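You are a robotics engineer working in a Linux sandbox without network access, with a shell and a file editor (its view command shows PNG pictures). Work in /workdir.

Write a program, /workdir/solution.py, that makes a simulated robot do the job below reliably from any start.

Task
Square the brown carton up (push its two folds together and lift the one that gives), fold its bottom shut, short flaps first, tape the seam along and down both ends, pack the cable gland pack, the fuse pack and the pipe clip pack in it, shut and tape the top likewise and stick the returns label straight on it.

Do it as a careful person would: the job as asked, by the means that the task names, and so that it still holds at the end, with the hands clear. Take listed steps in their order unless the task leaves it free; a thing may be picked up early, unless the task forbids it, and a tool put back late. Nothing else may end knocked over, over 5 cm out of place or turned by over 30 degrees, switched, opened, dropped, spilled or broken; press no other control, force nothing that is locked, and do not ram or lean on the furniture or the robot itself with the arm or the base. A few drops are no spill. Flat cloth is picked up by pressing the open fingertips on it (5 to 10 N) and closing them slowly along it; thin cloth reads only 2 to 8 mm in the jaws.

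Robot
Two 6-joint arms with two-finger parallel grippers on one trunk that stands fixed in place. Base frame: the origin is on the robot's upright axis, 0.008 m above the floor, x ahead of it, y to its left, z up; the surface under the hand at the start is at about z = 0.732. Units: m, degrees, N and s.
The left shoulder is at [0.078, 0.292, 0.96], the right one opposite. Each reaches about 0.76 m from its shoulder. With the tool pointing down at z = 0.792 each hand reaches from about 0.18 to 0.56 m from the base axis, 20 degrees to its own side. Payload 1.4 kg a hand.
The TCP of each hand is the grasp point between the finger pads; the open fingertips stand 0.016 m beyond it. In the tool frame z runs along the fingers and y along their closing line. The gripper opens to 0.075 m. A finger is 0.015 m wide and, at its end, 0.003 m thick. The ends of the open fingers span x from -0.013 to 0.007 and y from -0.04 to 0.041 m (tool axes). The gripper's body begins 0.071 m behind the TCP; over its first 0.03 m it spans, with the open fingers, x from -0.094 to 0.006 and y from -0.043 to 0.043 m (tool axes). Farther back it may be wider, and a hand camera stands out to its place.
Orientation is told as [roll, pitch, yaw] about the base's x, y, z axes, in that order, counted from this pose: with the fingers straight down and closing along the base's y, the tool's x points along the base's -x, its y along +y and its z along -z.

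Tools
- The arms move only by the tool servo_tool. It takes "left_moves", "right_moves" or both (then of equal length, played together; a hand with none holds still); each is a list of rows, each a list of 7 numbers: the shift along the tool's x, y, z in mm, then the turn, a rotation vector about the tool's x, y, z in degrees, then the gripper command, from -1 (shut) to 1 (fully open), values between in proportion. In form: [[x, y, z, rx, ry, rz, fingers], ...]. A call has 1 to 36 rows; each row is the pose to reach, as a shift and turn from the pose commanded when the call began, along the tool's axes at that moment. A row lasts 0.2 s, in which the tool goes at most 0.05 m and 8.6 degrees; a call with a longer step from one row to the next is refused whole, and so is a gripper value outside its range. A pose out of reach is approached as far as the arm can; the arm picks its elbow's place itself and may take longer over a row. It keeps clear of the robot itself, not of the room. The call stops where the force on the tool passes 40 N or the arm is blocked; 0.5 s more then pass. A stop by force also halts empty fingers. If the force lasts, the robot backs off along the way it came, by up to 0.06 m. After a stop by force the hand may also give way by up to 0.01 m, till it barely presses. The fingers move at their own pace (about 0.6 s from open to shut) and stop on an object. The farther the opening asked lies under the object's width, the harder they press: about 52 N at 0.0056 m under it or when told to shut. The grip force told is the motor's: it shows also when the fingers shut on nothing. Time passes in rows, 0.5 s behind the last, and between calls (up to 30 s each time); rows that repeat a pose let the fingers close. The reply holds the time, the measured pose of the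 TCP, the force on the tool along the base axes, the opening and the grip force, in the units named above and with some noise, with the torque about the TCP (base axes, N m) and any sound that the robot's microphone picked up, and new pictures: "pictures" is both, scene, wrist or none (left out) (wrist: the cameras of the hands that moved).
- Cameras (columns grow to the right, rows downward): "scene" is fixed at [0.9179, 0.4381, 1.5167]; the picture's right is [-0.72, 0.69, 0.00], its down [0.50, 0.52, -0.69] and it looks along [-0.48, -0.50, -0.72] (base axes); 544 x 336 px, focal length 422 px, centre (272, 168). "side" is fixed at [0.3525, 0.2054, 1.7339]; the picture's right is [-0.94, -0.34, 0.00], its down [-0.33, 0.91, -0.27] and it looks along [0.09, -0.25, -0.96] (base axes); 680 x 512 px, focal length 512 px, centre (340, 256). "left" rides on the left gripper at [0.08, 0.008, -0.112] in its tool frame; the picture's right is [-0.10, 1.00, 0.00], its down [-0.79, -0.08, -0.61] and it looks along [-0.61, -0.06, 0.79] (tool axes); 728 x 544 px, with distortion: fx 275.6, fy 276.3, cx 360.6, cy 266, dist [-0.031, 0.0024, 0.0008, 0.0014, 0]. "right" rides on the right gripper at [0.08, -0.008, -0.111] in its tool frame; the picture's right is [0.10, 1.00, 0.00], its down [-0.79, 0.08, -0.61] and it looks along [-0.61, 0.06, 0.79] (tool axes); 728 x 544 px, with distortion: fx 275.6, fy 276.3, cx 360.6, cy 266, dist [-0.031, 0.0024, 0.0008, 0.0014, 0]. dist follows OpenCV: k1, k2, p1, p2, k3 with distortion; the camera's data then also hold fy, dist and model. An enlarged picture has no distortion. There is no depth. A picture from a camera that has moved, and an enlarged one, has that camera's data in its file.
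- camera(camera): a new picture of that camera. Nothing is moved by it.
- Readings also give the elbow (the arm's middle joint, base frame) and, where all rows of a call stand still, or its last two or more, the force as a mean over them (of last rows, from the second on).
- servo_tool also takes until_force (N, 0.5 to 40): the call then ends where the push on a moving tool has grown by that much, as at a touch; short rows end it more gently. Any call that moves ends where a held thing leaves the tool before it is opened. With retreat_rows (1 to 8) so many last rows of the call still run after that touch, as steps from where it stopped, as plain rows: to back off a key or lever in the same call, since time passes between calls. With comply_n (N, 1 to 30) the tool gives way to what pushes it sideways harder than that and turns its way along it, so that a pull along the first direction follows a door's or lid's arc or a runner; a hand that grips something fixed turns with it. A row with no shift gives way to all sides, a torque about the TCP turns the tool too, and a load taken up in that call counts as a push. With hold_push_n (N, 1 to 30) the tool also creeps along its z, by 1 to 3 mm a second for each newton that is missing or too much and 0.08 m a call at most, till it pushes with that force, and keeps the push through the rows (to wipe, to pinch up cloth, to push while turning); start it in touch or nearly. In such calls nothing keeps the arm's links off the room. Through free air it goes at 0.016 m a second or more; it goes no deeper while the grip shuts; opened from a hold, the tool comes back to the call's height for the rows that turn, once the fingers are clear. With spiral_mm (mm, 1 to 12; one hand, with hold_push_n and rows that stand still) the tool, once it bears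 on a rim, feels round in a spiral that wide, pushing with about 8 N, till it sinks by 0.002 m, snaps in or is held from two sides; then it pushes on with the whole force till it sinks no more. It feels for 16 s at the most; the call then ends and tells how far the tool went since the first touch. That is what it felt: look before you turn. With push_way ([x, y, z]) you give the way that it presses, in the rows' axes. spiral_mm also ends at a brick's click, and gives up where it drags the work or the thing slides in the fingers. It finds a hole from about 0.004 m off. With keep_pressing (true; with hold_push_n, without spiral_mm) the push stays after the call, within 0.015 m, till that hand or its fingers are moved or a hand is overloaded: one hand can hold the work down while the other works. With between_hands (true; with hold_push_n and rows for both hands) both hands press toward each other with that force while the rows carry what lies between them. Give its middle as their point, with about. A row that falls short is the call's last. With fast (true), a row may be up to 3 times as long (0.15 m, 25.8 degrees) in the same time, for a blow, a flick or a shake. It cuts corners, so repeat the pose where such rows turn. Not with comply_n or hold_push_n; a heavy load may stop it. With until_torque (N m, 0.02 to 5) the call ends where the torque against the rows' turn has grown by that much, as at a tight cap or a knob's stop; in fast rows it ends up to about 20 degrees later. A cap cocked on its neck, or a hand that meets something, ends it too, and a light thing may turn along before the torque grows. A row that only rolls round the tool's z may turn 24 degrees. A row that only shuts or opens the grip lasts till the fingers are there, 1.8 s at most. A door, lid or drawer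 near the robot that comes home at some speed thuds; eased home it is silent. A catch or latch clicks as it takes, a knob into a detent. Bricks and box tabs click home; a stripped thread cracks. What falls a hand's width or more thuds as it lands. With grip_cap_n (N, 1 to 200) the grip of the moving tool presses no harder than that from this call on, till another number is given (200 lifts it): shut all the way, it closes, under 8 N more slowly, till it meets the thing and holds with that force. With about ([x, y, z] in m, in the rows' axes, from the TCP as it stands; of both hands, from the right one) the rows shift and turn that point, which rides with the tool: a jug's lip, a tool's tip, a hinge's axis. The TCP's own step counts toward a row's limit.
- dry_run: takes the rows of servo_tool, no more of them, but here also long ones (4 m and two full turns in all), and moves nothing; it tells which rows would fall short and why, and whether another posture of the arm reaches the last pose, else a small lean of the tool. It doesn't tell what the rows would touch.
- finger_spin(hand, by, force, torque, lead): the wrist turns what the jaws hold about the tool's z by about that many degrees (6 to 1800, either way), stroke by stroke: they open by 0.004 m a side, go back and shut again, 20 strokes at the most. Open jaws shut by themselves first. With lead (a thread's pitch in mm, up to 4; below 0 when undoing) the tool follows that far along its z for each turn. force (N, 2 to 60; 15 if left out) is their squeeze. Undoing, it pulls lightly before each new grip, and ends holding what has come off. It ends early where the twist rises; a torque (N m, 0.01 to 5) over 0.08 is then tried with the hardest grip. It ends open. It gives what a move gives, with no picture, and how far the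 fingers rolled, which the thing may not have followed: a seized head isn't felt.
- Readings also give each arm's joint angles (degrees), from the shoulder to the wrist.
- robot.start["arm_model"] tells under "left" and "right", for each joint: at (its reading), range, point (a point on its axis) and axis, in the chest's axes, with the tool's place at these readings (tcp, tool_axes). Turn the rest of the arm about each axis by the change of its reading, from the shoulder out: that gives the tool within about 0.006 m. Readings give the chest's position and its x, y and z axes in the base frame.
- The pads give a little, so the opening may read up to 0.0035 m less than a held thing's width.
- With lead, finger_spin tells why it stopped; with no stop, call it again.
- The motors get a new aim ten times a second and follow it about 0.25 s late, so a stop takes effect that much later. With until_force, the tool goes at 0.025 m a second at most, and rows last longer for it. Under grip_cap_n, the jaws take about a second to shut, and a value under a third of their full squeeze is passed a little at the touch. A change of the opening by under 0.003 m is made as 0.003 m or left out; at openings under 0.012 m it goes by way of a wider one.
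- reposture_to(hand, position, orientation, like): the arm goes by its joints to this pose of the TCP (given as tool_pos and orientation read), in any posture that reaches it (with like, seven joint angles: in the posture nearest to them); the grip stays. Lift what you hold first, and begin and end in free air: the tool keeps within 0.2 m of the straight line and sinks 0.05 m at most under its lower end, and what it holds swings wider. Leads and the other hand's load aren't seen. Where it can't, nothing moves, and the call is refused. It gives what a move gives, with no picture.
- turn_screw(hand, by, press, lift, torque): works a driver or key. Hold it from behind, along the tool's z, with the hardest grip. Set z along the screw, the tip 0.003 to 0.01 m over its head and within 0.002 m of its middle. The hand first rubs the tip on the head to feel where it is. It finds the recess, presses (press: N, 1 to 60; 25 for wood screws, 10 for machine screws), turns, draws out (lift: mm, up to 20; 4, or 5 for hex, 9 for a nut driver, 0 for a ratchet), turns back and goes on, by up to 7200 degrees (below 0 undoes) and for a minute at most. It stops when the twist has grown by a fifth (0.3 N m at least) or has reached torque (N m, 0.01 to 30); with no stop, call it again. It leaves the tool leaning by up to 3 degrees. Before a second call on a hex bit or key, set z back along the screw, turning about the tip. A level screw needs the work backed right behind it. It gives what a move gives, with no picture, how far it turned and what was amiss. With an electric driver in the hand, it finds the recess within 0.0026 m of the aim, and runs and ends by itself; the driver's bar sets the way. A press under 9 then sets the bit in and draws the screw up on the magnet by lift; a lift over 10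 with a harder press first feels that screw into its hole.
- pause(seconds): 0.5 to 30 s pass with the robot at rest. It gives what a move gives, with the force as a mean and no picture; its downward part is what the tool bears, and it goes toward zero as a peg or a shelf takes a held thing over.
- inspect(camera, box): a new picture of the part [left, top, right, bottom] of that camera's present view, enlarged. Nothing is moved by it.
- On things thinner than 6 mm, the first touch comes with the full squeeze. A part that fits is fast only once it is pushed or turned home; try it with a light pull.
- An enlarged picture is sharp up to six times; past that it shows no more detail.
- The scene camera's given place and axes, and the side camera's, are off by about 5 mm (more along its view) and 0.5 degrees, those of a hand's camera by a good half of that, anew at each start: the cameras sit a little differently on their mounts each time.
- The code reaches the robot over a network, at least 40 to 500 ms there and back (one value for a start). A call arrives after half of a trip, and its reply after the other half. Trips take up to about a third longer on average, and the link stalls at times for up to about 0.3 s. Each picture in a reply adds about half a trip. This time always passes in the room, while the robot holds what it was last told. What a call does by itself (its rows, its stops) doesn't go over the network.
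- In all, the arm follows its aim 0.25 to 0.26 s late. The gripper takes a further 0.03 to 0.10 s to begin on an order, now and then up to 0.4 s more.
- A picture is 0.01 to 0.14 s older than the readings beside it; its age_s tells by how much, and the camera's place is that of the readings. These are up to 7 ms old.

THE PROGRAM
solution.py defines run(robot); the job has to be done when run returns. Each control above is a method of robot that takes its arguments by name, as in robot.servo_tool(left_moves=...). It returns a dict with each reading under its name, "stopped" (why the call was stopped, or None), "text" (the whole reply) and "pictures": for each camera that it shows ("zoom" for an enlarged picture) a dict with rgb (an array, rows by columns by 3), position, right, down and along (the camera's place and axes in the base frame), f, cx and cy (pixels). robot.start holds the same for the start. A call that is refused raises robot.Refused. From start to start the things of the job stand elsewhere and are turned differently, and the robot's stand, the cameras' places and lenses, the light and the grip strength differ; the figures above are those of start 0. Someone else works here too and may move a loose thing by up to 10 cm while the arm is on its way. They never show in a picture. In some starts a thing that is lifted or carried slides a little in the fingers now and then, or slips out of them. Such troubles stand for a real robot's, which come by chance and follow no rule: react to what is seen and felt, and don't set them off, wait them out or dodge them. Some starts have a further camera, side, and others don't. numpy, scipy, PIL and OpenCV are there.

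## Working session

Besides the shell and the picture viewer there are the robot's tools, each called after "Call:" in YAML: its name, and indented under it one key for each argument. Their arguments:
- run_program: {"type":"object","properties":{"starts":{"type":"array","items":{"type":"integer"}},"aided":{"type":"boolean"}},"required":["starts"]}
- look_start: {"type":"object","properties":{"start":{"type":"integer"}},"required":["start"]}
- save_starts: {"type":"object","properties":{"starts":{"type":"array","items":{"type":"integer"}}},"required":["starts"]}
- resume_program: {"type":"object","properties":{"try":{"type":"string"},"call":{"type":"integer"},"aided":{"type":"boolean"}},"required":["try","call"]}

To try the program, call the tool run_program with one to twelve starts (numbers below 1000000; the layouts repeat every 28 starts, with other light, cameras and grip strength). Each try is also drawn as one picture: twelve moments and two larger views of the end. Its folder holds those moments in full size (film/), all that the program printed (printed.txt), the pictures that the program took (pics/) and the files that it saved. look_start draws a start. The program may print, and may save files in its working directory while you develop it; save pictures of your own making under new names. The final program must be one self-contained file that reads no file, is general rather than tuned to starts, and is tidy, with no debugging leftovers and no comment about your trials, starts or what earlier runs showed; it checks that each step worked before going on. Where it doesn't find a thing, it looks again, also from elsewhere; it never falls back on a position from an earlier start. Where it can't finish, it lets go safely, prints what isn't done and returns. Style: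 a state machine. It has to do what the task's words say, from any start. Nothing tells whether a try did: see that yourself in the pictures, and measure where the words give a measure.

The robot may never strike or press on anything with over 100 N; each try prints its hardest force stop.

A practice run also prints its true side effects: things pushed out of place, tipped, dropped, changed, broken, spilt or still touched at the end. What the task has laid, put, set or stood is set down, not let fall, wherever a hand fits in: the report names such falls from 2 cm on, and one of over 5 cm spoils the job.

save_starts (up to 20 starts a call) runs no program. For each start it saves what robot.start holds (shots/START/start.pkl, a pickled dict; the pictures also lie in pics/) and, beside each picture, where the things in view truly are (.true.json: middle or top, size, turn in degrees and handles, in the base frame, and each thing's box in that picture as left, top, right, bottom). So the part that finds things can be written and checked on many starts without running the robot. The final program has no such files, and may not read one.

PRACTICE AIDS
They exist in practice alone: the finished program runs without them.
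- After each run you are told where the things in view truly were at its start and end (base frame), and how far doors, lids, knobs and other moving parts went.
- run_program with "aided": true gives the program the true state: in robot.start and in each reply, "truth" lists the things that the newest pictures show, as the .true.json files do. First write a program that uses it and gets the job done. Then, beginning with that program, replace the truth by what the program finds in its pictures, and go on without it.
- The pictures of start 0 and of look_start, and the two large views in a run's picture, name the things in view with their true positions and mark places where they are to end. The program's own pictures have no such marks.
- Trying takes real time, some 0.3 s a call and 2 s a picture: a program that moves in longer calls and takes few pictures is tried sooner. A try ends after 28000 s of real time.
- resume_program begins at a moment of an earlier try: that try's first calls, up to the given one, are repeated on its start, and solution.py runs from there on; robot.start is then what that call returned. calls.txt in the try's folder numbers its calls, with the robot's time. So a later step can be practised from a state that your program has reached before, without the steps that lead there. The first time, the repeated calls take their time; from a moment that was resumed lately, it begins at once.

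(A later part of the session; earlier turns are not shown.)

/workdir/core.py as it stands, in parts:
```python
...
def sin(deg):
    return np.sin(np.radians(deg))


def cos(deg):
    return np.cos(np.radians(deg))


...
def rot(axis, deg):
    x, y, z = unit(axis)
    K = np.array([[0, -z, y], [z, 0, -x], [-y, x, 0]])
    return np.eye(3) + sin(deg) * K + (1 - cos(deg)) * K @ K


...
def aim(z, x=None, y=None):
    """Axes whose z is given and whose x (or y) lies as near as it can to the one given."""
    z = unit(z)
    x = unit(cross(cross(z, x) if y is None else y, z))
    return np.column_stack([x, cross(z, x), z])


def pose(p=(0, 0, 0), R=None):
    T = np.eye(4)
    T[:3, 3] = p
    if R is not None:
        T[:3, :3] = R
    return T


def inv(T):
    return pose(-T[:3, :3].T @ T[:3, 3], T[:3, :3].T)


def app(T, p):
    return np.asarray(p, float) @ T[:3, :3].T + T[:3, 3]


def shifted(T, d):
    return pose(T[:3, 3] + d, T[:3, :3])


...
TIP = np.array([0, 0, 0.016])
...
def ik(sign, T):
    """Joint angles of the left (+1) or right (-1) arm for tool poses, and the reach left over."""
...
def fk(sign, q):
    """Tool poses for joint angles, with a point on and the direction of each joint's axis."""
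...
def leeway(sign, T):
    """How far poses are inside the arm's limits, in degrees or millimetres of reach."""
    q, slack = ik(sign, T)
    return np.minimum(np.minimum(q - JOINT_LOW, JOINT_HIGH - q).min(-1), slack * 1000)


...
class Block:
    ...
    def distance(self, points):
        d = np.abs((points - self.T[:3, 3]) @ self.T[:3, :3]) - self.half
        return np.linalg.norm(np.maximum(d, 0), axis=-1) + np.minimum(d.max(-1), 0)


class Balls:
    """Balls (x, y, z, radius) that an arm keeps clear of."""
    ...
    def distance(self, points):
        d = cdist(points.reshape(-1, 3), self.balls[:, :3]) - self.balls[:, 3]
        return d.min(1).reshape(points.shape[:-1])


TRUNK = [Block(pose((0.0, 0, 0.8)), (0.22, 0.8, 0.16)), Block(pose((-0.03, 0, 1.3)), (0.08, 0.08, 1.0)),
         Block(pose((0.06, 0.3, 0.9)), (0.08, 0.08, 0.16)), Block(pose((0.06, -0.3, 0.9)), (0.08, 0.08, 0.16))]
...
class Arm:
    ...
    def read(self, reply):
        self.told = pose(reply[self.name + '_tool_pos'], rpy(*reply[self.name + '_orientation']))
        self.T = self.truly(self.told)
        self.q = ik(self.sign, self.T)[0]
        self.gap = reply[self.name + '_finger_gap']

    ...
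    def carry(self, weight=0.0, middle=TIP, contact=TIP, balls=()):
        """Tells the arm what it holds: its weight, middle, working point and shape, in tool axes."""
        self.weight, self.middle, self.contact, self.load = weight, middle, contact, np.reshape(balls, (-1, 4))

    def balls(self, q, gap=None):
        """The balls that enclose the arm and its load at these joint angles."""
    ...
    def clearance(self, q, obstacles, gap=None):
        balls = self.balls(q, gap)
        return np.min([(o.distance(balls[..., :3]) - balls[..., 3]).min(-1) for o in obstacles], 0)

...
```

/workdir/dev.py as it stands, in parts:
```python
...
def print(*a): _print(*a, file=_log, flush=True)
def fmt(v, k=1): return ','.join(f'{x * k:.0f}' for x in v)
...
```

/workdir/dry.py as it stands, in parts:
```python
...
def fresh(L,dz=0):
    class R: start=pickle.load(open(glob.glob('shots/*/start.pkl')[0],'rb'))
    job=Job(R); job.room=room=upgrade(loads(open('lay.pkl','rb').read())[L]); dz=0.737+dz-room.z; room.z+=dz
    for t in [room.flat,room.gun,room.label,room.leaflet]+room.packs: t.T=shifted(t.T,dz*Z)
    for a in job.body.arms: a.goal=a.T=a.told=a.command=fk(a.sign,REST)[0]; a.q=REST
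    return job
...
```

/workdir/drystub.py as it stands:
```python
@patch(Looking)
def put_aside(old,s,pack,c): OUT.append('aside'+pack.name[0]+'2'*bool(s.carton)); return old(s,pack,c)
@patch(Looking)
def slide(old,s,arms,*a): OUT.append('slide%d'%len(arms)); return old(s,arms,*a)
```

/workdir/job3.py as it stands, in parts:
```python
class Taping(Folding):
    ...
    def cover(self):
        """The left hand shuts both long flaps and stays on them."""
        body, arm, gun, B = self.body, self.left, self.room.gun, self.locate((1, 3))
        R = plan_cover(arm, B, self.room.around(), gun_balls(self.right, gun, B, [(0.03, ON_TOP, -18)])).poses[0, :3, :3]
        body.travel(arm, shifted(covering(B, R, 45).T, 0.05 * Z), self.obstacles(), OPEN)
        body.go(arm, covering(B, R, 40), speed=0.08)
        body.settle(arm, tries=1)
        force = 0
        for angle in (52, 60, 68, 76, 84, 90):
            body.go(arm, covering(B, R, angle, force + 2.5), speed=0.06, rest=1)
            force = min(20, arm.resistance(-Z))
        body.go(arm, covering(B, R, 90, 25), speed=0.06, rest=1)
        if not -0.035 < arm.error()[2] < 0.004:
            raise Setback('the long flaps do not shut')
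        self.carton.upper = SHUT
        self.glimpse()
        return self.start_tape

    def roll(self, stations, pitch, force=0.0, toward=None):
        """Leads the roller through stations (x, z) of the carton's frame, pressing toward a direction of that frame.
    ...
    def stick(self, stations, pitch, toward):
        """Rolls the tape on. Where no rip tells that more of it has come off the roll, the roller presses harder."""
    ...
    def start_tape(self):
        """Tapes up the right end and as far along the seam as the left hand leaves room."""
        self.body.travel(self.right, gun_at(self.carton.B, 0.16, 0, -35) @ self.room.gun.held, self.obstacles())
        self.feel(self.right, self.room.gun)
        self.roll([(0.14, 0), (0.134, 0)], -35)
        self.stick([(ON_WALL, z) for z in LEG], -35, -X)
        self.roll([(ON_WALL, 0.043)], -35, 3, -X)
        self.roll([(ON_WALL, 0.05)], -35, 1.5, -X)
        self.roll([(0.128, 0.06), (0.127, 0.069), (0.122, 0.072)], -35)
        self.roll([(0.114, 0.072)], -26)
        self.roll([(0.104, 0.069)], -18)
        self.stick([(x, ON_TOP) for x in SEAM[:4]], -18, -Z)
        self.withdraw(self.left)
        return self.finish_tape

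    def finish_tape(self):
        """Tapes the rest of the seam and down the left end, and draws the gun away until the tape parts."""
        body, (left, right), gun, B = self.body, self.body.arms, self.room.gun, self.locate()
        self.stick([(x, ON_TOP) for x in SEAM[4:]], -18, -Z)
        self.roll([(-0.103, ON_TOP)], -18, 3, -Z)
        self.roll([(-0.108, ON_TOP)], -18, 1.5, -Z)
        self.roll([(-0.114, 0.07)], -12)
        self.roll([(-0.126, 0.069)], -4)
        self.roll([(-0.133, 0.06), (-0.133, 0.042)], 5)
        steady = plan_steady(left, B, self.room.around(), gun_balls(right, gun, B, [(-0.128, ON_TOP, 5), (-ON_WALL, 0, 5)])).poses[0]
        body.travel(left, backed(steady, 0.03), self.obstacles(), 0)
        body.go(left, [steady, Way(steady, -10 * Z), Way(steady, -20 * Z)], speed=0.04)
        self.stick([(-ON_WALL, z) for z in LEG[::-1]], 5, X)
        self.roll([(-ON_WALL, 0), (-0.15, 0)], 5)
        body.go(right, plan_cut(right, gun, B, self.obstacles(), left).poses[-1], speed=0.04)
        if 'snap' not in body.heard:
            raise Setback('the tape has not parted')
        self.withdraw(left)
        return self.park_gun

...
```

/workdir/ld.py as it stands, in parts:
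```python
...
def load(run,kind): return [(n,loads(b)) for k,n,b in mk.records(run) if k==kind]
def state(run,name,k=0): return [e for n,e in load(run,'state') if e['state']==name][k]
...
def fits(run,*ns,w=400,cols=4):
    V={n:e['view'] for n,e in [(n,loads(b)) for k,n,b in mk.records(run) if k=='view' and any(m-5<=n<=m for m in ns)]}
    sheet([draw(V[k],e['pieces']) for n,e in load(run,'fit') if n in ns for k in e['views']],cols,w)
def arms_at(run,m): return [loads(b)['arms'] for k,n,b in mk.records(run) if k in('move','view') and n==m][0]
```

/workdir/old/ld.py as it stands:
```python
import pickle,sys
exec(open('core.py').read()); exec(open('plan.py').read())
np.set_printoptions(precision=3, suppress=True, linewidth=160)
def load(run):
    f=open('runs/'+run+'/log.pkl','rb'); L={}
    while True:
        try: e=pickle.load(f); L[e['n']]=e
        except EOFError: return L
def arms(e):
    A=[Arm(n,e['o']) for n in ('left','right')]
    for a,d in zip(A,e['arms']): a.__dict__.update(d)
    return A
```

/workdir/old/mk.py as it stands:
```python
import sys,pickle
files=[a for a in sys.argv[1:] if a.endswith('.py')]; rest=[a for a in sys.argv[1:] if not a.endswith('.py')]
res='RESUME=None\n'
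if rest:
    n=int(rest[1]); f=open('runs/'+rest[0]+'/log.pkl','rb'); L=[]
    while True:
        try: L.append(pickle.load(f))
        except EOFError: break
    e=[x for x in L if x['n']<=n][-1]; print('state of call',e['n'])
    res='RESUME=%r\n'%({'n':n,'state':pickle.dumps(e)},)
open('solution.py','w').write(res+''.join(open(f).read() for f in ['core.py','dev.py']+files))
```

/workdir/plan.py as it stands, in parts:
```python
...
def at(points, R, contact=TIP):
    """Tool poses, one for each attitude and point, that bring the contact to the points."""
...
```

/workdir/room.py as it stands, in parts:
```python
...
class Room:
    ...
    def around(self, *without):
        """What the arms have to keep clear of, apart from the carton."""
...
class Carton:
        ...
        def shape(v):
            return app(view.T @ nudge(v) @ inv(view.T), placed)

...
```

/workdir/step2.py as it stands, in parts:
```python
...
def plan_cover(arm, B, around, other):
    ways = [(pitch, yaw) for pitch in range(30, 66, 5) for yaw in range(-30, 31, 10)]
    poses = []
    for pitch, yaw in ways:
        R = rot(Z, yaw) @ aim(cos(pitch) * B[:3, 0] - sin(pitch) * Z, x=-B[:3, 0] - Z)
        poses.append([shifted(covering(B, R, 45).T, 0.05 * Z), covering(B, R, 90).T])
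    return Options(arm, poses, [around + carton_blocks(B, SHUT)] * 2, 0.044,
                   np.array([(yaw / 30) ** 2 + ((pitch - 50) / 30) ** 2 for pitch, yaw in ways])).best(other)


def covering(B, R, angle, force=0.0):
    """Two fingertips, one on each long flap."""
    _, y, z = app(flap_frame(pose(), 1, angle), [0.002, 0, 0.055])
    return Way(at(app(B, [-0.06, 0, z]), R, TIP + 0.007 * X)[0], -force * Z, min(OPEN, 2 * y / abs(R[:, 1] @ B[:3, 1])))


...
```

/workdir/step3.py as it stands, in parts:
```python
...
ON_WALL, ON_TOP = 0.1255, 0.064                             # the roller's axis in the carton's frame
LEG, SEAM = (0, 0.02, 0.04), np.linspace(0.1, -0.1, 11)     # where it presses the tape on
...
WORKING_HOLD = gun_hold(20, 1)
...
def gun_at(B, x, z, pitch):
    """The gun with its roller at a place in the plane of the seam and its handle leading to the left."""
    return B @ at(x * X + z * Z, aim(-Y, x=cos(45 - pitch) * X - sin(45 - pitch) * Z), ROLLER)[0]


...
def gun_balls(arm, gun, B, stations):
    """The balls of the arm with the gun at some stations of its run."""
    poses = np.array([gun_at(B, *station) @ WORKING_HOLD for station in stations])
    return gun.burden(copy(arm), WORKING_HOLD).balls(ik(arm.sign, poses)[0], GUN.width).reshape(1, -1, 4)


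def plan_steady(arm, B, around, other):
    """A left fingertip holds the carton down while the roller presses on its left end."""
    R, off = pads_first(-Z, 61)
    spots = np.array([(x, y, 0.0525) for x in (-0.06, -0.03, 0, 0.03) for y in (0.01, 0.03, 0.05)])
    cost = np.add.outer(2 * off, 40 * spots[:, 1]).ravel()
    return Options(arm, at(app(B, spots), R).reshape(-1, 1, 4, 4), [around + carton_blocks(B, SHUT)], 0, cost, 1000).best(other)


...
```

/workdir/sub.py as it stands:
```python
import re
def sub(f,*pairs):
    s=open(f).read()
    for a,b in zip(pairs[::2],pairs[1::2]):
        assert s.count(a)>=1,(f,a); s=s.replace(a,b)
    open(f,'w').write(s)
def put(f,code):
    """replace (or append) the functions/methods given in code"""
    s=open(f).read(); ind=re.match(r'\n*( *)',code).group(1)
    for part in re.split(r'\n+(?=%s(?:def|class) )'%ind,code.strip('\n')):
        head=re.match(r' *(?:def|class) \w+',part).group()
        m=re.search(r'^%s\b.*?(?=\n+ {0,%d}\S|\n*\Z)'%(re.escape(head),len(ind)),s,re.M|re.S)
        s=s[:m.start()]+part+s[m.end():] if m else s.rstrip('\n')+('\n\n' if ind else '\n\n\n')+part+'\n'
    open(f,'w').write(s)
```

```bash
cd /workdir && cat > t.py <<'E'
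import sys; sys.argv=sys.argv[:1]
exec(open('dry.py').read())
W=pickle.load(open('works.pkl','rb'))
for L in (0,8,27):
  j=fresh(L); arm=j.left
  for h in (0.1265,0.0545):
    B=shifted(W[L],h*Z)
    G=[gun_balls(j.right,j.room.gun,B,s) for s in ([(ON_WALL,0,-35),(0.127,0.069,-35),(0.08,ON_TOP,-30)],[(0.06,ON_TOP,-30)],[(0.04,ON_TOP,-25)])]
    print(L,h,'gun leeway',[round(float(leeway(-1,gun_at(B,*s)@WORKING_HOLD))) for s in [(0.16,0,-35),(ON_WALL,0,-35),(0.127,0.069,-35),(0.08,ON_TOP,-30),(0.04,ON_TOP,-30),(0.04,ON_TOP,-18)]])
    for x in (-0.06,-0.085):
      for pitch in (50,60,70,80):
        o=[]
        for yaw in (-30,-15,0,15,30):
            R = rot(Z, yaw) @ aim(cos(pitch) * B[:3, 0] - sin(pitch) * Z, x=-B[:3, 0] - Z)
            T=at(app(B,[x,0,0.053]),R,TIP+0.007*X)[0]; q=ik(1,T)[0]
            o.append('%3.0f/%s'%(leeway(1,T),','.join('%.0f'%(1000*arm.clearance(q,[Balls(g[0])],0.04)) for g in G)))
        print('  ',x,pitch,'  '.join(o))
E
python3 t.py
```

```text
0 0.1265 gun leeway [51, 54, 54, 64, 69, 61]
   -0.06 50  51/70,51,22   58/70,52,17   61/63,47,10   60/53,36,1   55/41,22,-15
   -0.06 60  32/34,19,-12   38/34,16,-15   41/32,13,-23   40/25,9,-29   35/16,-1,-33
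   -0.06 70  -5/6,-10,-42   -0/1,-14,-43    1/-1,-16,-46    1/-2,-19,-47   -3/-2,-20,-49
   -0.06 80 -40/9,-7,-32  -41/9,-7,-35  -41/10,-5,-35  -41/12,-3,-34  -41/15,-1,-33
   -0.085 50  54/92,74,41   61/91,75,38   64/85,67,31   63/76,58,19   58/65,46,8
   -0.085 60  37/56,39,7   43/57,38,3   45/52,36,-2   44/45,29,-6   40/38,21,-14
   -0.085 70  18/22,6,-27   22/22,5,-28   24/21,4,-29   23/20,2,-30   20/18,0,-33
   -0.085 80 -18/9,-9,-37  -18/9,-8,-38  -18/10,-7,-37  -18/13,-4,-37  -18/16,0,-35
0 0.0545 gun leeway [51, 54, 54, 57, 53, 46]
   -0.06 50  64/70,51,22   73/70,52,17   76/63,47,10   74/53,36,1   69/41,22,-15
   -0.06 60  48/34,19,-12   54/34,16,-15   56/32,13,-23   55/25,9,-29   51/16,-1,-33
   -0.06 70  21/2,-15,-44   25/1,-15,-43   27/-1,-16,-46   26/-2,-19,-47   23/-4,-22,-50
   -0.06 80 -16/-14,-28,-54  -17/-14,-29,-58  -17/-12,-28,-59  -17/-9,-26,-55  -17/-5,-25,-50
   -0.085 50  64/92,74,41   74/91,75,38   74/85,67,31   75/76,58,19   69/65,46,8
   -0.085 60  52/56,39,7   58/57,38,3   60/52,36,-2   59/45,29,-6   55/38,21,-14
   -0.085 70  35/22,6,-27   39/22,5,-28   40/21,4,-29   40/20,2,-30   37/18,0,-33
   -0.085 80   8/-8,-25,-48    7/-8,-24,-51    7/-6,-22,-51    7/-3,-19,-52    7/1,-17,-50
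8 0.1265 gun leeway [53, 57, 57, 64, 62, 56]
   -0.06 50  58/69,51,22   64/69,51,15   66/62,45,9   64/52,35,-0   58/41,21,-17
   -0.06 60  42/33,17,-14   47/33,15,-17   48/31,12,-24   47/24,8,-29   42/15,-2,-36
   -0.06 70  25/0,-16,-44   28/-1,-16,-45   29/-2,-18,-47   28/-3,-21,-48   25/-5,-24,-50
   -0.06 80   2/-30,-42,-50    3/-29,-44,-51    3/-27,-44,-51    3/-25,-43,-50    2/-22,-42,-49
   -0.085 50  60/91,73,40   66/90,74,37   68/84,66,30   66/75,57,18   60/65,45,7
   -0.085 60  45/55,37,5   49/56,37,1   51/51,35,-3   49/44,28,-7   45/37,19,-14
   -0.085 70  30/21,4,-29   32/21,4,-29   33/21,3,-29   33/20,2,-31   30/18,-0,-35
   -0.085 80  13/-9,-26,-46   14/-9,-26,-50   14/-8,-23,-51   14/-5,-21,-50   13/-0,-17,-52
8 0.0545 gun leeway [51, 46, 57, 48, 46, 40]
   -0.06 50  66/69,51,22   69/69,51,15   67/62,45,9   69/52,35,-0   66/41,21,-17
   -0.06 60  57/33,17,-14   61/33,15,-17   63/31,12,-24   62/24,8,-29   57/15,-2,-36
   -0.06 70  41/0,-16,-44   44/-1,-16,-45   45/-2,-18,-47   44/-3,-21,-48   41/-5,-24,-50
   -0.06 80  23/-30,-42,-50   24/-29,-44,-51   24/-27,-44,-51   24/-25,-43,-50   23/-22,-42,-49
   -0.085 50  66/91,73,40   62/90,74,37   60/84,66,30   62/75,57,18   66/65,45,7
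   -0.085 60  60/55,37,5   64/56,37,1   66/51,35,-3   64/44,28,-7   60/37,19,-14
   -0.085 70  45/21,4,-29   47/21,4,-29   48/21,3,-29   48/20,2,-31   45/18,-0,-35
   -0.085 80  29/-9,-26,-46   30/-9,-26,-50   30/-8,-23,-51   30/-5,-21,-50   29/-0,-17,-52
27 0.1265 gun leeway [46, 49, 49, 58, 62, 67]
   -0.06 50  11/70,51,22   27/70,52,17   33/63,47,10   32/54,36,1   21/42,23,-14
   -0.06 60 -26/57,40,8  -16/49,31,-3  -12/43,24,-12  -13/37,21,-16  -20/35,17,-16
   -0.06 70 -64/59,41,7  -59/56,37,2  -57/53,35,-1  -57/51,34,-2  -61/52,35,-1
   -0.06 80 -99/65,49,16  -100/65,48,15  -100/66,48,15  -100/67,50,17  -100/69,52,20
   -0.085 50  34/92,75,42   49/91,75,38   56/85,68,32   54/76,58,20   44/65,47,8
   -0.085 60  -4/60,42,10    6/57,38,3   11/52,37,-1   10/46,29,-6    3/38,21,-13
   -0.085 70 -41/61,43,8  -36/57,39,4  -34/54,36,1  -34/53,36,-1  -38/52,36,-0
   -0.085 80 -76/64,48,14  -77/64,47,13  -77/66,48,14  -77/67,49,16  -76/70,52,19
27 0.0545 gun leeway [46, 49, 49, 58, 62, 53]
   -0.06 50  34/70,51,22   49/70,52,17   56/63,47,10   54/54,36,1   43/42,23,-14
   -0.06 60  -3/37,21,-9    7/34,16,-15   11/32,13,-22   10/26,9,-28    3/17,0,-33
   -0.06 70 -41/38,20,-12  -36/34,16,-17  -34/31,13,-20  -35/31,12,-22  -38/32,13,-22
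   -0.06 80 -78/44,26,-8  -78/44,25,-8  -79/44,26,-7  -78/46,28,-4  -78/48,30,-1
   -0.085 50  57/92,75,42   66/91,75,38   70/85,68,32   69/76,58,20   63/65,47,8
   -0.085 60  21/56,39,8   31/57,38,3   35/52,37,-1   34/46,29,-6   27/38,21,-13
   -0.085 70 -17/38,21,-12  -12/34,16,-16  -10/31,13,-20  -10/31,12,-22  -14/32,14,-22
   -0.085 80 -53/43,25,-9  -54/43,25,-9  -54/44,26,-8  -54/46,28,-5  -54/48,31,-1
```

```bash
cd /workdir && cat > t.py <<'E'
from sub import *
sub('step2.py','for pitch in range(30, 66, 5) for yaw in range(-30, 31, 10)]','for pitch in range(50, 63, 2) for yaw in (-10, 0, 10)]',
 '((pitch - 50) / 30) ** 2','((pitch - 62) / 10) ** 2','[-0.06, 0, z]','[-0.085, 0, z]')
sub('job3.py','[(0.03, ON_TOP, -18)]','[(SEAM[1], ON_TOP, -30)]',
'''        self.roll([(0.114, 0.072)], -26)
        self.roll([(0.104, 0.069)], -18)
        self.stick([(x, ON_TOP) for x in SEAM[:4]], -18, -Z)''','''        self.roll([(0.114, 0.072), (0.104, 0.069)], -30)
        self.stick([(x, ON_TOP) for x in SEAM[:2]], -30, -Z)''','SEAM[4:]','SEAM[2:]')
E
python3 t.py && python3 dry.py 076_start47 cover && python3 mk.py until=fold_short_flaps 076_start47 cover
```

```text
press_label ok 4s 
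resume 076_start47 196
```

Call:
resume_program:
  try: "076_start47"
  call: 196
  aided: true

```text
start 47: the program ran to its end; ended at 451 s after 60 calls; force stops 0; side effects: pk gun is still touched; picture: runs/083_start47/film.png
truly, at the start (base frame, m): brown carton middle [0.483, -0.108, 0.741], turned -93.0 degrees; cable gland pack middle [0.333, 0.147, 0.759], turned -81.0 degrees; brown carton inside top [0.438, -0.106, 0.818], turned -93.0 degrees; fuse pack middle [0.45, 0.123, 0.749], turned -141.0 degrees; pipe clip pack middle [0.387, 0.307, 0.758], turned -129.0 degrees; returns label middle [0.557, 0.201, 0.814], turned -91.0 degrees; brown carton left bottom flap middle [0.399, -0.069, 0.747], turned to 0.0 degrees (shut 90.0, open 0.0); brown carton front bottom flap middle [0.394, -0.104, 0.741], turned to 0.0 degrees (shut 90.0, open 0.0); brown carton back bottom flap middle [0.387, -0.254, 0.75], turned to 0.0 degrees (shut 90.0, open 0.0); brown carton left wall middle [0.484, -0.073, 0.747], turned to 2.0 degrees (shut 90.0, open 0.0); brown carton right bottom flap middle [0.389, -0.289, 0.744], turned to -0.0 degrees (shut 90.0, open 0.0); brown carton back wall middle [0.476, -0.258, 0.75], turned to 178.0 degrees (shut 90.0, open 0.0); brown carton right wall middle [0.474, -0.293, 0.744], turned to 2.0 degrees (shut 90.0, open 0.0); brown carton left top flap middle [0.569, -0.077, 0.747], turned to 0.0 degrees (shut 90.0, open 0.0); brown carton front top flap middle [0.571, -0.112, 0.741], turned to 0.0 degrees (shut 90.0, open 0.0); brown carton back top flap middle [0.565, -0.262, 0.75], turned to 0.0 degrees (shut 90.0, open 0.0)
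truly, at the end (base frame, m): brown carton middle [0.389, -0.211, 0.866], turned -43.0 degrees; cable gland pack middle [0.333, 0.147, 0.759], turned -81.0 degrees; brown carton inside top [0.442, -0.155, 0.91], turned -43.0 degrees; fuse pack middle [0.45, 0.123, 0.749], turned -141.0 degrees; pipe clip pack middle [0.387, 0.307, 0.758], turned -129.0 degrees; returns label middle [0.557, 0.201, 0.814], turned -91.0 degrees; brown carton left bottom flap middle [0.39, -0.108, 0.912], turned to 90.0 degrees (shut 90.0, open 0.0); brown carton back bottom flap middle [0.473, -0.132, 0.916], turned to 90.3 degrees (shut 90.0, open 0.0); blue tape gun middle [0.292, -0.011, 1.037], turned -51.0 degrees; brown carton left wall middle [0.363, -0.081, 0.866], turned to 87.4 degrees (shut 90.0, open 0.0); brown carton front bottom flap middle [0.415, -0.183, 0.916], turned to 90.3 degrees (shut 90.0, open 0.0); brown carton back wall middle [0.499, -0.104, 0.866], turned to 92.6 degrees (shut 90.0, open 0.0); brown carton right bottom flap middle [0.499, -0.207, 0.912], turned to 90.0 degrees (shut 90.0, open 0.0); brown carton left top flap middle [0.363, -0.081, 0.781], turned to -0.0 degrees (shut 90.0, open 0.0); brown carton back top flap middle [0.499, -0.104, 0.777], turned to 1.1 degrees (shut 90.0, open 0.0); brown carton right wall middle [0.526, -0.234, 0.866], turned to 87.4 degrees (shut 90.0, open 0.0)
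truly, parts that move: brown carton left bottom flap turns from 90 (shut) to 0 (open) degrees: 0 at the start, 0 to 90 on the way, 90 at the end; brown carton front bottom flap turns from 90 (shut) to 0 (open) degrees: 0 at the start, 0 to 90.3 on the way, 90.3 at the end; brown carton back bottom flap turns from 90 (shut) to 0 (open) degrees: 0 at the start, 0 to 90.3 on the way, 90.3 at the end; brown carton left wall turns from 90 (shut) to 0 (open) degrees: 2 at the start, 2 to 87.5 on the way, 87.4 at the end; brown carton right bottom flap turns from 90 (shut) to 0 (open) degrees: -0 at the start, -0 to 90 on the way, 90 at the end; brown carton back wall turns from 90 (shut) to 0 (open) degrees: 178 at the start, 92.5 to 178 on the way, 92.6 at the end; brown carton right wall turns from 90 (shut) to 0 (open) degrees: 2 at the start, 2 to 87.5 on the way, 87.4 at the end; brown carton left top flap turns from 90 (shut) to 0 (open) degrees: 0 at the start, 0 to 0 on the way, -0 at the end
```

```bash
cd /workdir && ./lg 083_47 cover end eF | cut -c1-6000
```

```text
= 196 cover 1s wall 88 bbf=52 fbf=53 lbf=89 rbf=89 @434,-142,866 y-46 t90 | ~ 199 carton True 3 share 0.60 426,-142,865 y-46.0 c87 88,51,88,56 w88 bb52 fb53 lb89 rb89 @434,-142,866 y-46 t90 | 201 cover l0,0,-7 F0,0,1 | 202 settle l0,0,-2 F0,0,1 | 203 cover l-3,3,-5 F0,0,-1 bb57 fb54 @432,-143,866 | 204 l-4,3,-3 F0,-1,-3 bb63 fb60 | 205 l-4,3,-3 F0,0,-4 bb70 fb68 y-45 | 206 l-4,3,-4 F0,0,-6 bb78 fb76 | 207 l-5,3,-5 F0,0,-8 w87 bb86 fb86 lb90 rb90 @431,-143,866 | 208 l-5,4,-4 F1,-1,-11 bb89 fb90 @432,-143,866 | 209 l-9,7,-14 F0,0,-23 bb90 @431,-143,866 | ~ 211 carton True 2 share 0.92 424,-141,865 y-45.0 c86 90,90,90,90 | = 211 start_tape 30s wall 87 bbf=90 fbf=90 lbf=90 rbf=90 @431,-143,866 y-45 t90 |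 ~ 213 hold ('1,0,-3', '0,4,0', '562,-267,1012') ('565,-269,1011', 92) | 214 roll l-9,7,-14 F0,0,-23 r-3,1,-4 F0,0,-1 | 215 l-9,7,-14 F0,0,-23 r2,0,3 F0,0,-0 | 216 l-9,7,-14 F1,-1,-23 r-1,0,0 F-1,2,-1 rip | 217 l-8,6,-13 F2,-2,-23 r-5,1,-2 F-4,4,-0 rip | 218 l-8,6,-13 F2,-2,-23 r-6,0,-5 F-5,4,1 | 219 l-8,6,-13 F3,-3,-23 r-6,1,-5 F-5,6,1 | 220 l-8,6,-11 F4,-4,-24 r-8,5,-2 F-5,7,1 @431,-142,866 | 221 l-8,7,-12 F4,-4,-24 r-12,9,-0 F-6,8,-1 @430,-140,868 | 222 l-10,8,-12 F1,-1,-24 r-1,4,-0 F-2,2,1 @431,-142,867 rip | 223 l-9,7,-14 F0,0,-23 r3,9,7 F-2,1,1 @432,-143,866 | 224 l-9,7,-14 F0,0,-23 r0,1,-2 F-1,-1,1 @432,-142,866 | 225 l-9,7,-14 F0,0,-23 r1,0,1 F0,0,1 | 226 l-9,7,-14 F0,0,-23 r-1,-3,-4 F-1,0,2 | 227 l-9,7,-14 F0,0,-23 r2,0,4 F1,0,-1 | 228 l-9,7,-14 F0,0,-23 r0,-1,-0 F0,0,1 | 229 l-9,7,-14 F0,0,-23 r-3,-3,-1 F0,0,-3 | 230 l-9,7,-14 F0,0,-23 r-4,-1,-2 F1,1,-7 rip | 231 l-9,7,-14 F0,0,-23 r7,-6,-2 F-1,1,-5 | 232 l-9,7,-14 F0,0,-23 r2,-1,-3 F-1,1,-6 rip | 233 withdraw l-2,2,-4 F0,0,2 | = 234 finish_tape 89s wall 87 bbf=90 fbf=90 lbf=90 rbf=90 @432,-142,866 y-45 t90 | ~ 237 carton True 3 share 0.91 426,-141,865 y-45.3 c88 90,90,90,90 | 238 roll r-1,3,-1 F0,0,-2 rip | 239 r-2,-3,-3 F-1,0,-5 rip | 240 r2,-3,-3 F-3,0,-3 rip | 241 r-1,0,-2 F-2,0,-4 rip | 242 r-1,-1,-2 F-2,0,-4 rip | 243 r1,-3,-2 F-3,0,-3 rip | 244 r0,-2,-2 F-3,0,-3 rip | 245 r0,-2,-2 F-2,0,-4 rip | 246 r1,-2,-2 F-1,0,-5 rip | 247 r0,-1,-1 F-1,0,-3 | 248 r1,2,-0 F-2,0,1 | 249 r-2,6,-2 F0,0,1 | 250 r-1,-1,-2 F0,0,1 | 251 r0,1,1 F0,0,0 | 252 r0,-1,2 F1,1,0 | !SHORT 254 left  row 3 (row 3: the arm would meet the other arm; short by 0.004 m and 0.0 degrees) | 255 finish_tape l0,0,0 F0,0,0 | 256 roll r6,-25,6 F1,0,1 @444,-158,866 y-43 | !SETBACK 256 the roller is off the seam ['finish_tape:1963', 'stick:1929', 'roll:1922']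 | = end 256 140s wall 87 bbf=90 fbf=90 lbf=90 rbf=90 @444,-158,866 y-43 t90
```

```bash
cd /workdir && cat > t.py <<'E'
exec(open('ld.py').read())
for run in ('080_start47','079_start47','083_start47'):
    L={int(l.split()[0]):l for l in open('runs/%s/log.txt'%run) if l.split()[0].isdigit()}
    B=[e for n,e in load(run,'state')][-1]['job'].carton.B; o=[]
    for n,e in load(run,'move'):
        a=e['arms'][1]; p=app(inv(B),app(a.T,a.contact))
        if abs(p[0])<0.14 and p[2]<0.075 and ' r ' in L[n]: o.append('%s F%.1f%s'%(fmt(p[[0,2]],1000),np.linalg.norm(a.force),' RIP'*('rip' in L[n])))
    print(run,' | '.join(o))
E
python3 t.py
```

```text
080_start47 139,-3 F0.0 | 133,-1 F0.0 | 122,1 F4.0 | 122,0 F5.0 | 121,-0 F6.0 RIP | 122,18 F4.0 | 122,22 F5.0 | 121,21 F6.0 RIP | 123,39 F4.0 | 121,39 F5.0 | 121,38 F6.0 RIP | 124,51 F1.5 | 126,61 F0.0 | 128,68 F0.0 | 124,71 F0.0 | 114,73 F0.0 | 106,71 F0.0 | 100,63 F3.0 | 99,63 F4.0 | 99,62 F5.0 | 100,61 F6.0 RIP | 83,63 F3.0 | 79,63 F4.0 RIP | 61,64 F3.0 | 60,63 F4.0 | 60,62 F5.0 | 60,61 F6.0 RIP | 40,63 F3.0 | 40,63 F4.0 | 39,63 F5.0 RIP
079_start47 136,-25 F0.0 | 138,-17 F0.0 | 122,-22 F4.0 | 121,-21 F5.0 | 120,-21 F6.0 | 114,-20 F7.0 | 101,-21 F8.0 | 100,-22 F9.0
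083_start47 138,-4 F0.0 | 136,3 F0.0 | 125,0 F3.0 RIP | 121,18 F6.5 RIP | 121,35 F6.5 | 120,35 F7.5 | 116,38 F9.0 | 111,40 F10.5 | 122,43 F3.0 RIP | 121,57 F1.5 | 128,58 F0.0 | 128,70 F0.0 | 123,68 F0.0 | 104,69 F0.0 | 100,63 F3.0 | 98,62 F6.5 RIP | 89,62 F6.5 | 82,61 F7.5 RIP | 59,63 F3.0 RIP | 42,61 F6.5 RIP | 25,61 F6.5 RIP | 1,62 F6.5 RIP | -18,62 F6.5 RIP | -35,62 F6.5 RIP | -57,62 F6.5 RIP | -77,62 F6.5 RIP | -96,62 F6.5 RIP | -101,63 F3.0 | -107,64 F1.5 | -118,68 F0.0 | -124,67 F0.0 | -132,61 F0.0 | -131,44 F0.0 | -102,46 F3.0
```

```bash
cd /workdir && ls runs/083_start47/film runs/083_start47/pics | tr '\n' ' '; python3 -c "
exec(open('ld.py').read()); fits('083_start47',237,w=500,cols=3)"
```

```text
runs/083_start47/film: 00_358s.png 01_358s.png 02_377s.png 03_377s.png 04_397s.png 05_397s.png 06_421s.png 07_421s.png 08_444s.png 09_444s.png 10_451s.png 11_451s.png  runs/083_start47/pics: 235_right.json 235_right.png 236_zoom.json 236_zoom.png 237_zoom.json 237_zoom.png 238_left.json 238_left.png 249_zoom.json 249_zoom.png 251_zoom.json 251_zoom.png 253_right.json 253_right.png 276_zoom.json 276_zoom.png 277_zoom.json 277_zoom.png 278_left.json 278_left.png 
```

View /workdir/v/m.png

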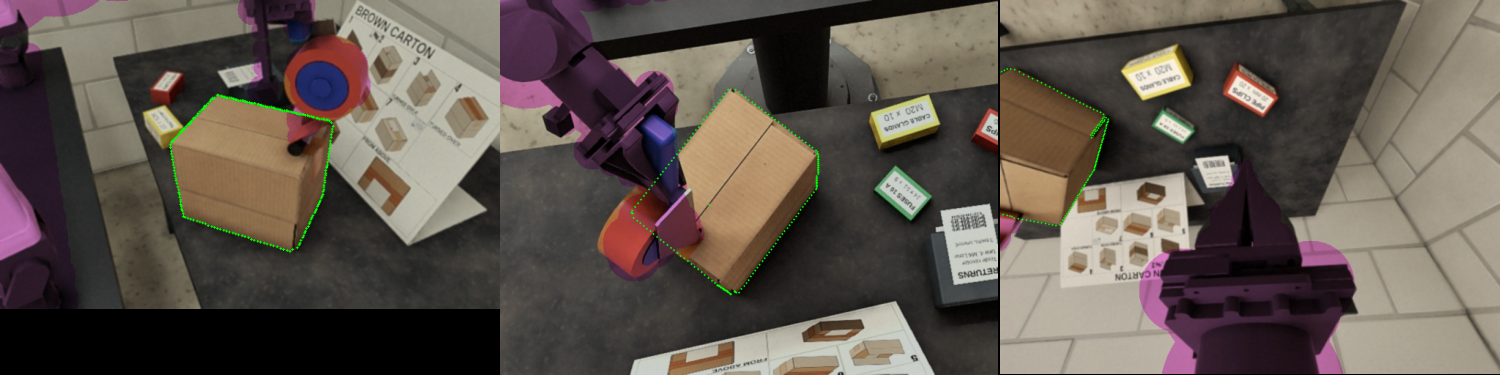

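```bash
cd /workdir && python3 -c "
import cv2,numpy as np,glob
a=cv2.imread('runs/083_start47/pics/276_zoom.png'); print(a.shape); h,w=a.shape[:2]; k=w/500
o=[cv2.resize(a[int(100*k):int(220*k),int(250*k):int(370*k)],(400,400),interpolation=cv2.INTER_CUBIC)]
for f in ('10_451s','11_451s'):
    b=cv2.imread('runs/083_start47/film/%s.png'%f); print(b.shape); o.append(cv2.resize(b,(b.shape[1]*400//b.shape[0],400)))
cv2.imwrite('v/m.png',np.hstack(o))"
```

```text
(336, 544, 3)
(400, 640, 3)
(400, 640, 3)
```

View /workdir/v/m.png

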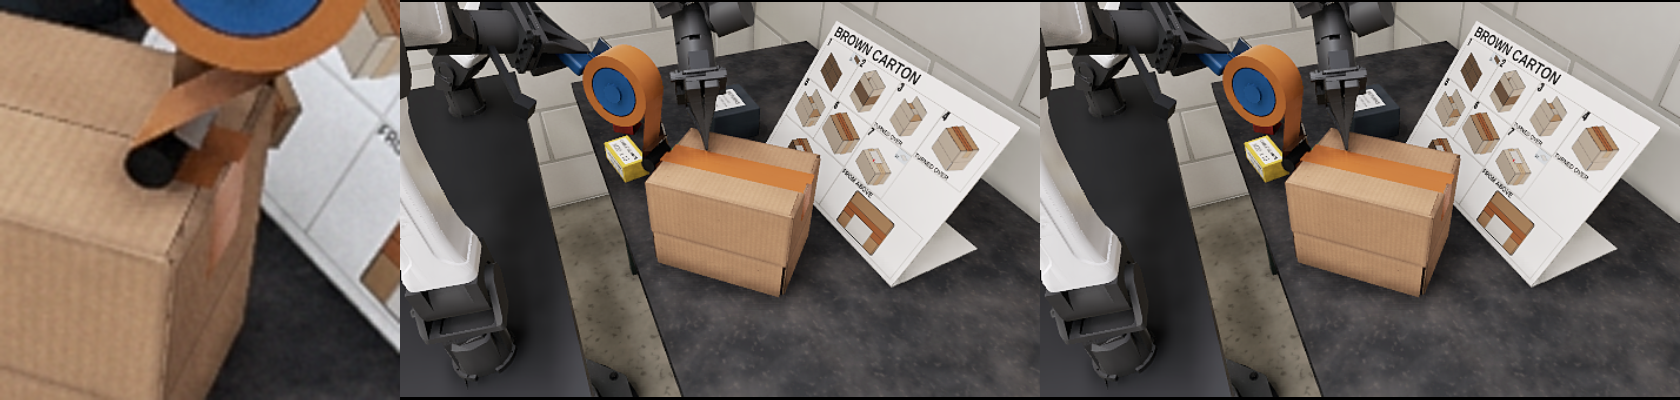

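```bash
cd /workdir && grep -l "would meet" runs/*/log.txt; grep -h "would meet" runs/0[678]*/log.txt | cut -c1-150; cat > t.py <<'E'
exec(open('ld.py').read())
def near(l,r,n=4):
    a,b=l.balls(l.q),r.balls(r.q); d=cdist(a[:,:3],b[:,:3])-a[:,3:]-b[:,3]
    return [(int(i),int(j),int(d[i,j]*1000)) for i,j in zip(*np.unravel_index(np.argsort(d,None)[:n],d.shape))],len(a),len(b)
for n in (253,254,255):
  try: l,r=arms_at('083_start47',n)
  except: continue
  print(n,near(l,r)); r.carry(); print(near(l,r), l.q.round(),r.q.round(),l.offset,r.offset)
B=state('083_start47','finish_tape')['job'].carton.B
print(app(inv(B),app(l.T,TIP)),B[:3,:3].T@l.T[:3,:3])
print(app(inv(B),fk(1,l.q)[1])); print(app(inv(B),fk(-1,r.q)[1]), app(inv(B),r.T[:3,3]))
E
python3 t.py; grep -E "^ +25[2-6] " runs/083_start47/log.txt | cut -c1-120
```

```text
runs/052_start22/log.txt
runs/053_start22/log.txt
runs/058_start22/log.txt
runs/064_start8/log.txt
runs/074_start47/log.txt
runs/083_start47/log.txt
!SHORT 43 right row 9 (row 9: the arm would meet the robot's body; short by 0.005 m and 5.0 degrees)
!SHORT 274 right row 3 (row 3: the arm would meet the robot's body; short by 0.006 m and 1.0 degrees)
!SHORT 275 right row 1 (row 1: the arm would meet the robot's body; short by 0.017 m and 3.0 degrees)
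!SHORT 276 right row 1 (row 1: the arm would meet the robot's body; short by 0.018 m and 3.0 degrees)
!SHORT 277 right row 1 (row 1: the arm would meet the robot's body; short by 0.019 m and 3.0 degrees)
!SHORT 278 right row 1 (row 1: the arm would meet the robot's body; short by 0.019 m and 3.0 degrees)
!SHORT 279 right row 1 (row 1: the arm would meet the robot's body; short by 0.019 m and 3.0 degrees)
!SHORT 254 left  row 3 (row 3: the arm would meet the other arm; short by 0.004 m and 0.0 degrees)
253 ([(26, 40, 23), (23, 40, 23), (23, 39, 29), (47, 51, 31)], 48, 61)
([(45, 19, 34), (47, 9, 34), (47, 19, 34), (47, 27, 39)], 48, 48) [ 37.  41.  64.  50.  46. -59.] [ 83.  -2. 119.   3. 145. -28.] [ 0.091  1.024  0.108  1.078  0.514 -1.035] [-0.278 -0.1    0.604 -0.132 -1.469  0.548]
255 ([(47, 51, 23), (26, 40, 24), (23, 40, 25), (23, 39, 26)], 48, 61)
([(45, 19, 26), (47, 19, 27), (47, 9, 28), (45, 26, 32)], 48, 48) [ 38.  42.  65.  47.  47. -57.] [ 83.  -2. 119.   3. 145. -28.] [ 0.091  1.024  0.108  1.078  0.514 -1.035] [-0.278 -0.1    0.604 -0.132 -1.469  0.548]
[-0.033  0.019  0.055] [[-0.312  0.864  0.394]
 [ 0.577  0.502 -0.644]
 [-0.755  0.026 -0.655]]
[[-0.569  0.055  0.095]
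 [-0.55   0.057  0.095]
 [-0.373  0.078  0.291]
 [-0.123  0.108  0.275]
 [-0.092  0.111  0.208]
 [-0.092  0.111  0.208]]
[[-0.145 -0.37   0.095]
 [-0.158 -0.354  0.095]
 [-0.151 -0.363  0.359]
 [-0.302 -0.169  0.301]
 [-0.342 -0.119  0.265]
 [-0.342 -0.119  0.265]] [-0.255  0.011  0.192]
  252 roll r 332,-48,909 e -0,-1,2 F 1,1,0 g 22 # wall 87 bbf=90 fbf=90 lbf=90 rbf=90 @432,-142,866 y-45 t90 
  253 travel l 418,-92,933 e 1,-1,-4 F 0,-0,2 g 0 # wall 87 bbf=90 fbf=90 lbf=90 rbf=90 @432,-142,866 y-45 t90 
  255 finish_tape l 414,-104,920 e 0,0,0 F 0,0,0 g 0 # wall 87 bbf=90 fbf=90 lbf=90 rbf=90 @432,-142,866 y-45 t90 
  256 roll r 344,-77,911 e 6,-25,6 F 1,-0,1 g 22 # wall 87 bbf=90 fbf=90 lbf=90 rbf=90 @444,-158,866 y-43 t90 
```

```bash
cd /workdir && cat > t.py <<'E'
import sys; sys.argv=sys.argv[:1]
exec(open('dry.py').read())
W=pickle.load(open('works.pkl','rb')); W[19]=pose([.426,-.141,W[19][2,3]],rot(Z,-45))
for L in (19,0,8,27):
  j=fresh(L); arm=j.left; arm.gap=0
  for h in (0.1265,0.0545):
    B=shifted(W[L],h*Z); o=[]
    for pitch in (5,15,25):
      st=[(-0.133,ON_TOP,5),(-0.133,0.042,pitch),(-0.133,0,pitch)]
      lw=[round(float(leeway(-1,gun_at(B,*s)@WORKING_HOLD))) for s in st[1:]]
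      g=gun_balls(j.right,j.room.gun,B,st[1:]); tr=min((t.distance(g[0,:,:3])-g[0,:,3]).min() for t in TRUNK)
      try:
        p=plan_steady(arm,B,j.room.around(),g); b=p.balls[0]; d=cdist(b[:,:3],g[0,:,:3])-b[:,3:]-g[0,:,3]; d=d.reshape(48,2,61).min(1)
        own=np.delete(d,range(39,52),1)
        o.append('p%d lw%s trunk%.0f all%.0f arm%.0f at %s z%s'%(pitch,lw,tr*1000,d.min()*1000,own.min()*1000,fmt(app(inv(B)@p.poses[0],TIP)[:2],1000),fmt(B[:3,:3].T@p.poses[0,:3,2],10)))
      except Setback as e: o.append('p%d %s %s'%(pitch,lw,e))
    print(L,h,' | '.join(o))
E
python3 t.py
```

```text
19 0.1265 p5 lw[37, 37] trunk34 all34 arm37 at -0,10 z6,-6,-5 | p15 lw[29, 29] trunk10 all30 arm34 at -30,10 z5,-4,-8 | p25 lw[24, 24] trunk-10 all49 arm49 at -30,10 z4,-5,-8
19 0.0545 p5 lw[37, 33] trunk34 all37 arm37 at 0,10 z5,-4,-8 | p15 lw[29, 29] trunk10 all40 arm50 at -30,10 z4,-3,-9 | p25 lw[24, 23] trunk-16 all69 arm69 at -0,10 z4,-3,-9
0 0.1265 p5 lw[38, 38] trunk64 all14 arm15 at -30,30 z6,-6,-5 | p15 lw[32, 32] trunk43 all21 arm21 at -30,10 z6,-6,-5 | p25 lw[27, 27] trunk22 all32 arm41 at -30,10 z7,-3,-6
0 0.0545 p5 lw[38, 38] trunk59 all15 arm15 at -30,10 z5,-6,-6 | p15 lw[32, 32] trunk31 all29 arm37 at -30,10 z6,-3,-8 | p25 lw[27, 27] trunk9 all50 arm50 at -30,10 z4,-3,-9
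8 0.1265 p5 lw[30, 30] trunk28 all20 arm23 at -30,10 z5,-7,-5 | p15 lw[24, 24] trunk9 all25 arm25 at -30,10 z6,-3,-8 | p25 lw[20, 20] trunk-11 all39 arm39 at -30,10 z4,-3,-9
8 0.0545 p5 lw[30, 30] trunk26 all32 arm33 at 0,10 z6,-3,-8 | p15 lw[24, 24] trunk1 all43 arm43 at -30,10 z3,-4,-9 | p25 lw[20, 20] trunk-20 all66 arm71 at -30,10 z2,3,-9
27 0.1265 p5 lw[48, 45] trunk105 all11 arm19 at -60,50 z7,-4,-5 | p15 lw[41, 41] trunk82 all17 arm21 at -60,30 z6,-6,-5 | p25 lw[35, 35] trunk58 all18 arm23 at -30,10 z7,-4,-5
27 0.0545 p5 lw[42, 38] trunk95 all13 arm16 at -30,30 z6,-6,-5 | p15 lw[41, 32] trunk66 all22 arm22 at -30,10 z6,-6,-5 | p25 lw[29, 20] trunk18 all32 arm45 at -30,10 z7,-3,-6
```

```bash
cd /workdir && grep -c finish_tape runs/07[5-9]*/log.txt; cat > t.py <<'E'
exec(open('ld.py').read())
def near(l,r,ql,qr,n=2):
    r=copy(r); r.carry()
    a,b=l.balls(ql),r.balls(qr); d=cdist(a[:,:3],b[:,:3])-a[:,3:]-b[:,3]
    return [(int(i),int(j),int(d[i,j]*1000)) for i,j in zip(*np.unravel_index(np.argsort(d,None)[:n],d.shape))]
for run in ('078_start47',):
    L={int(l.split()[0]):l for l in open('runs/%s/log.txt'%run) if l.split()[0].isdigit()}
    n0,e=[(n,e) for n,e in load(run,'state') if e['state']=='finish_tape'][0]; B=e['job'].carton.B
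    for n,e in load(run,'move'):
        l,a=e['arms']; p=app(inv(B),app(a.T,a.contact))
        if n>n0 and -0.14<p[0]<-0.1 and p[2]<0.05: print(n,fmt(p,1000),'F%.1f'%np.linalg.norm(a.force),'rip' in L[n],'L',fmt(app(inv(B)@l.T,TIP),1000),fmt(B[:3,:3].T@l.T[:3,2],10),fmt(l.force),near(l,a,l.q,a.q),near(l,a,ik(1,l.command)[0],ik(-1,a.command)[0]),L[n].split('@')[-1].strip())
E
python3 t.py
```

```text
runs/075_start47/log.txt:0
runs/076_start47/log.txt:0
runs/077_start47/log.txt:0
runs/078_start47/log.txt:0
runs/079_start47/log.txt:0Traceback (most recent call last):
  File "/workdir/t.py", line 8, in <module>
    n0,e=[(n,e) for n,e in load(run,'state') if e['state']=='finish_tape'][0]; B=e['job'].carton.B
         ~~~~~~~~~~~~~~~~~~~~~~~~~~~~~~~~~~~~~~~~~~~~~~~~~~~~~~~~~~~~~~~~~^^^
IndexError: list index out of range
```

```bash
cd /workdir && grep -l snap runs/0[5-8]*/log.txt | tr '\n' ' '; grep "^=" runs/07[678]*/log.txt | cut -c1-60 | tail -12; sed -i "s/=='finish_tape'/=='tape'/; s/('078_start47',)/('076_start47','077_start47','078_start47')/" t.py; python3 t.py
```

```text
runs/051_start22/log.txt runs/056_start22/log.txt runs/057_start22/log.txt runs/077_start47/log.txt runs/076_start47/log.txt:= 196 cover 0s wall 88 bbf=52 fbf=5
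runs/076_start47/log.txt:= 211 tape 28s wall 88 bbf=90 fbf=9
runs/076_start47/log.txt:= end 212 36s wall 88 bbf=74 fbf=71
runs/077_start47/log.txt:= 211 tape 28s wall 88 bbf=90 fbf=9
runs/077_start47/log.txt:= 242 tape_on 101s wall 88 bbf=90 f
runs/077_start47/log.txt:= 274 cut 158s wall 88 bbf=90 fbf=9
runs/077_start47/log.txt:= end 293 195s wall 88 lbf=90 @385,
runs/078_start47/log.txt:= 211 tape 1s wall 88 bbf=90 fbf=90
runs/078_start47/log.txt:= end 238 55s wall 88 bbf=90 fbf=90
261 -132,-0,46 F0.0 False L -398,220,161 2,2,-10 0,0,0 [(45, 40, 156), (47, 40, 157)] [(45, 40, 153), (47, 40, 158)] 434,-142,866 y-46 t90
262 -132,0,46 F0.0 False L -101,76,72 4,-5,-8 0,0,0 [(37, 0, 51), (37, 10, 52)] [(37, 0, 46), (37, 10, 54)] 434,-142,866 y-46 t90
263 -132,0,46 F0.0 False L -92,63,47 4,-5,-8 0,0,-14 [(37, 0, 51), (47, 9, 52)] [(47, 9, 37), (45, 19, 39)] 432,-142,866 y-46 t90
264 -123,-3,47 F2.5 False L -92,63,47 4,-5,-8 0,0,-14 [(37, 0, 48), (37, 10, 55)] [(45, 19, 44), (47, 9, 48)] 433,-143,866 y-46 t90
265 -116,-5,47 F5.5 True L -90,63,48 4,-5,-8 0,0,-14 [(37, 0, 46), (37, 10, 54)] [(45, 19, 47), (45, 26, 55)] 440,-143,866 y-43 t90 rip
266 -116,-1,36 F5.5 False L -90,63,47 4,-5,-8 0,0,-14 [(37, 0, 40), (37, 10, 46)] [(45, 19, 51), (44, 19, 56)] 440,-143,866 y-43 t90
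267 -116,-0,30 F5.5 True L -90,63,47 4,-5,-8 0,0,-14 [(37, 0, 38), (37, 10, 43)] [(45, 19, 54), (44, 19, 58)] 440,-143,866 y-43 t90 rip
268 -116,-1,20 F5.5 False L -90,63,47 4,-5,-8 0,0,-14 [(37, 0, 35), (37, 10, 37)] [(45, 19, 58), (44, 19, 60)] 440,-143,866 y-43 t90
269 -116,-0,13 F5.5 False L -90,63,47 4,-5,-8 0,0,-14 [(37, 0, 34), (37, 10, 35)] [(37, 0, 60), (45, 19, 62)] 440,-143,866 y-43 t90
270 -116,-0,4 F5.5 True L -90,63,47 4,-5,-8 0,0,-14 [(37, 10, 32), (37, 0, 34)] [(37, 0, 55), (37, 1, 58)] 440,-143,866 y-43 t90 rip
271 -116,-0,-2 F5.5 False L -90,63,47 4,-5,-8 0,0,-14 [(37, 10, 31), (37, 0, 36)] [(37, 0, 51), (37, 1, 54)] 440,-143,866 y-43 t90
272 -125,5,-7 F0.0 False L -90,63,48 4,-5,-8 0,0,-14 [(37, 10, 29), (37, 0, 36)] [(37, 0, 41), (37, 1, 48)] 440,-143,866 y-43 t90
275 -139,-1,-4 F0.0 False L -90,63,48 4,-5,-8 0,0,-14 [(37, 10, 37), (37, 11, 46)] [(47, 19, 50), (37, 0, 50)] 440,-143,866 y-43 t90
```

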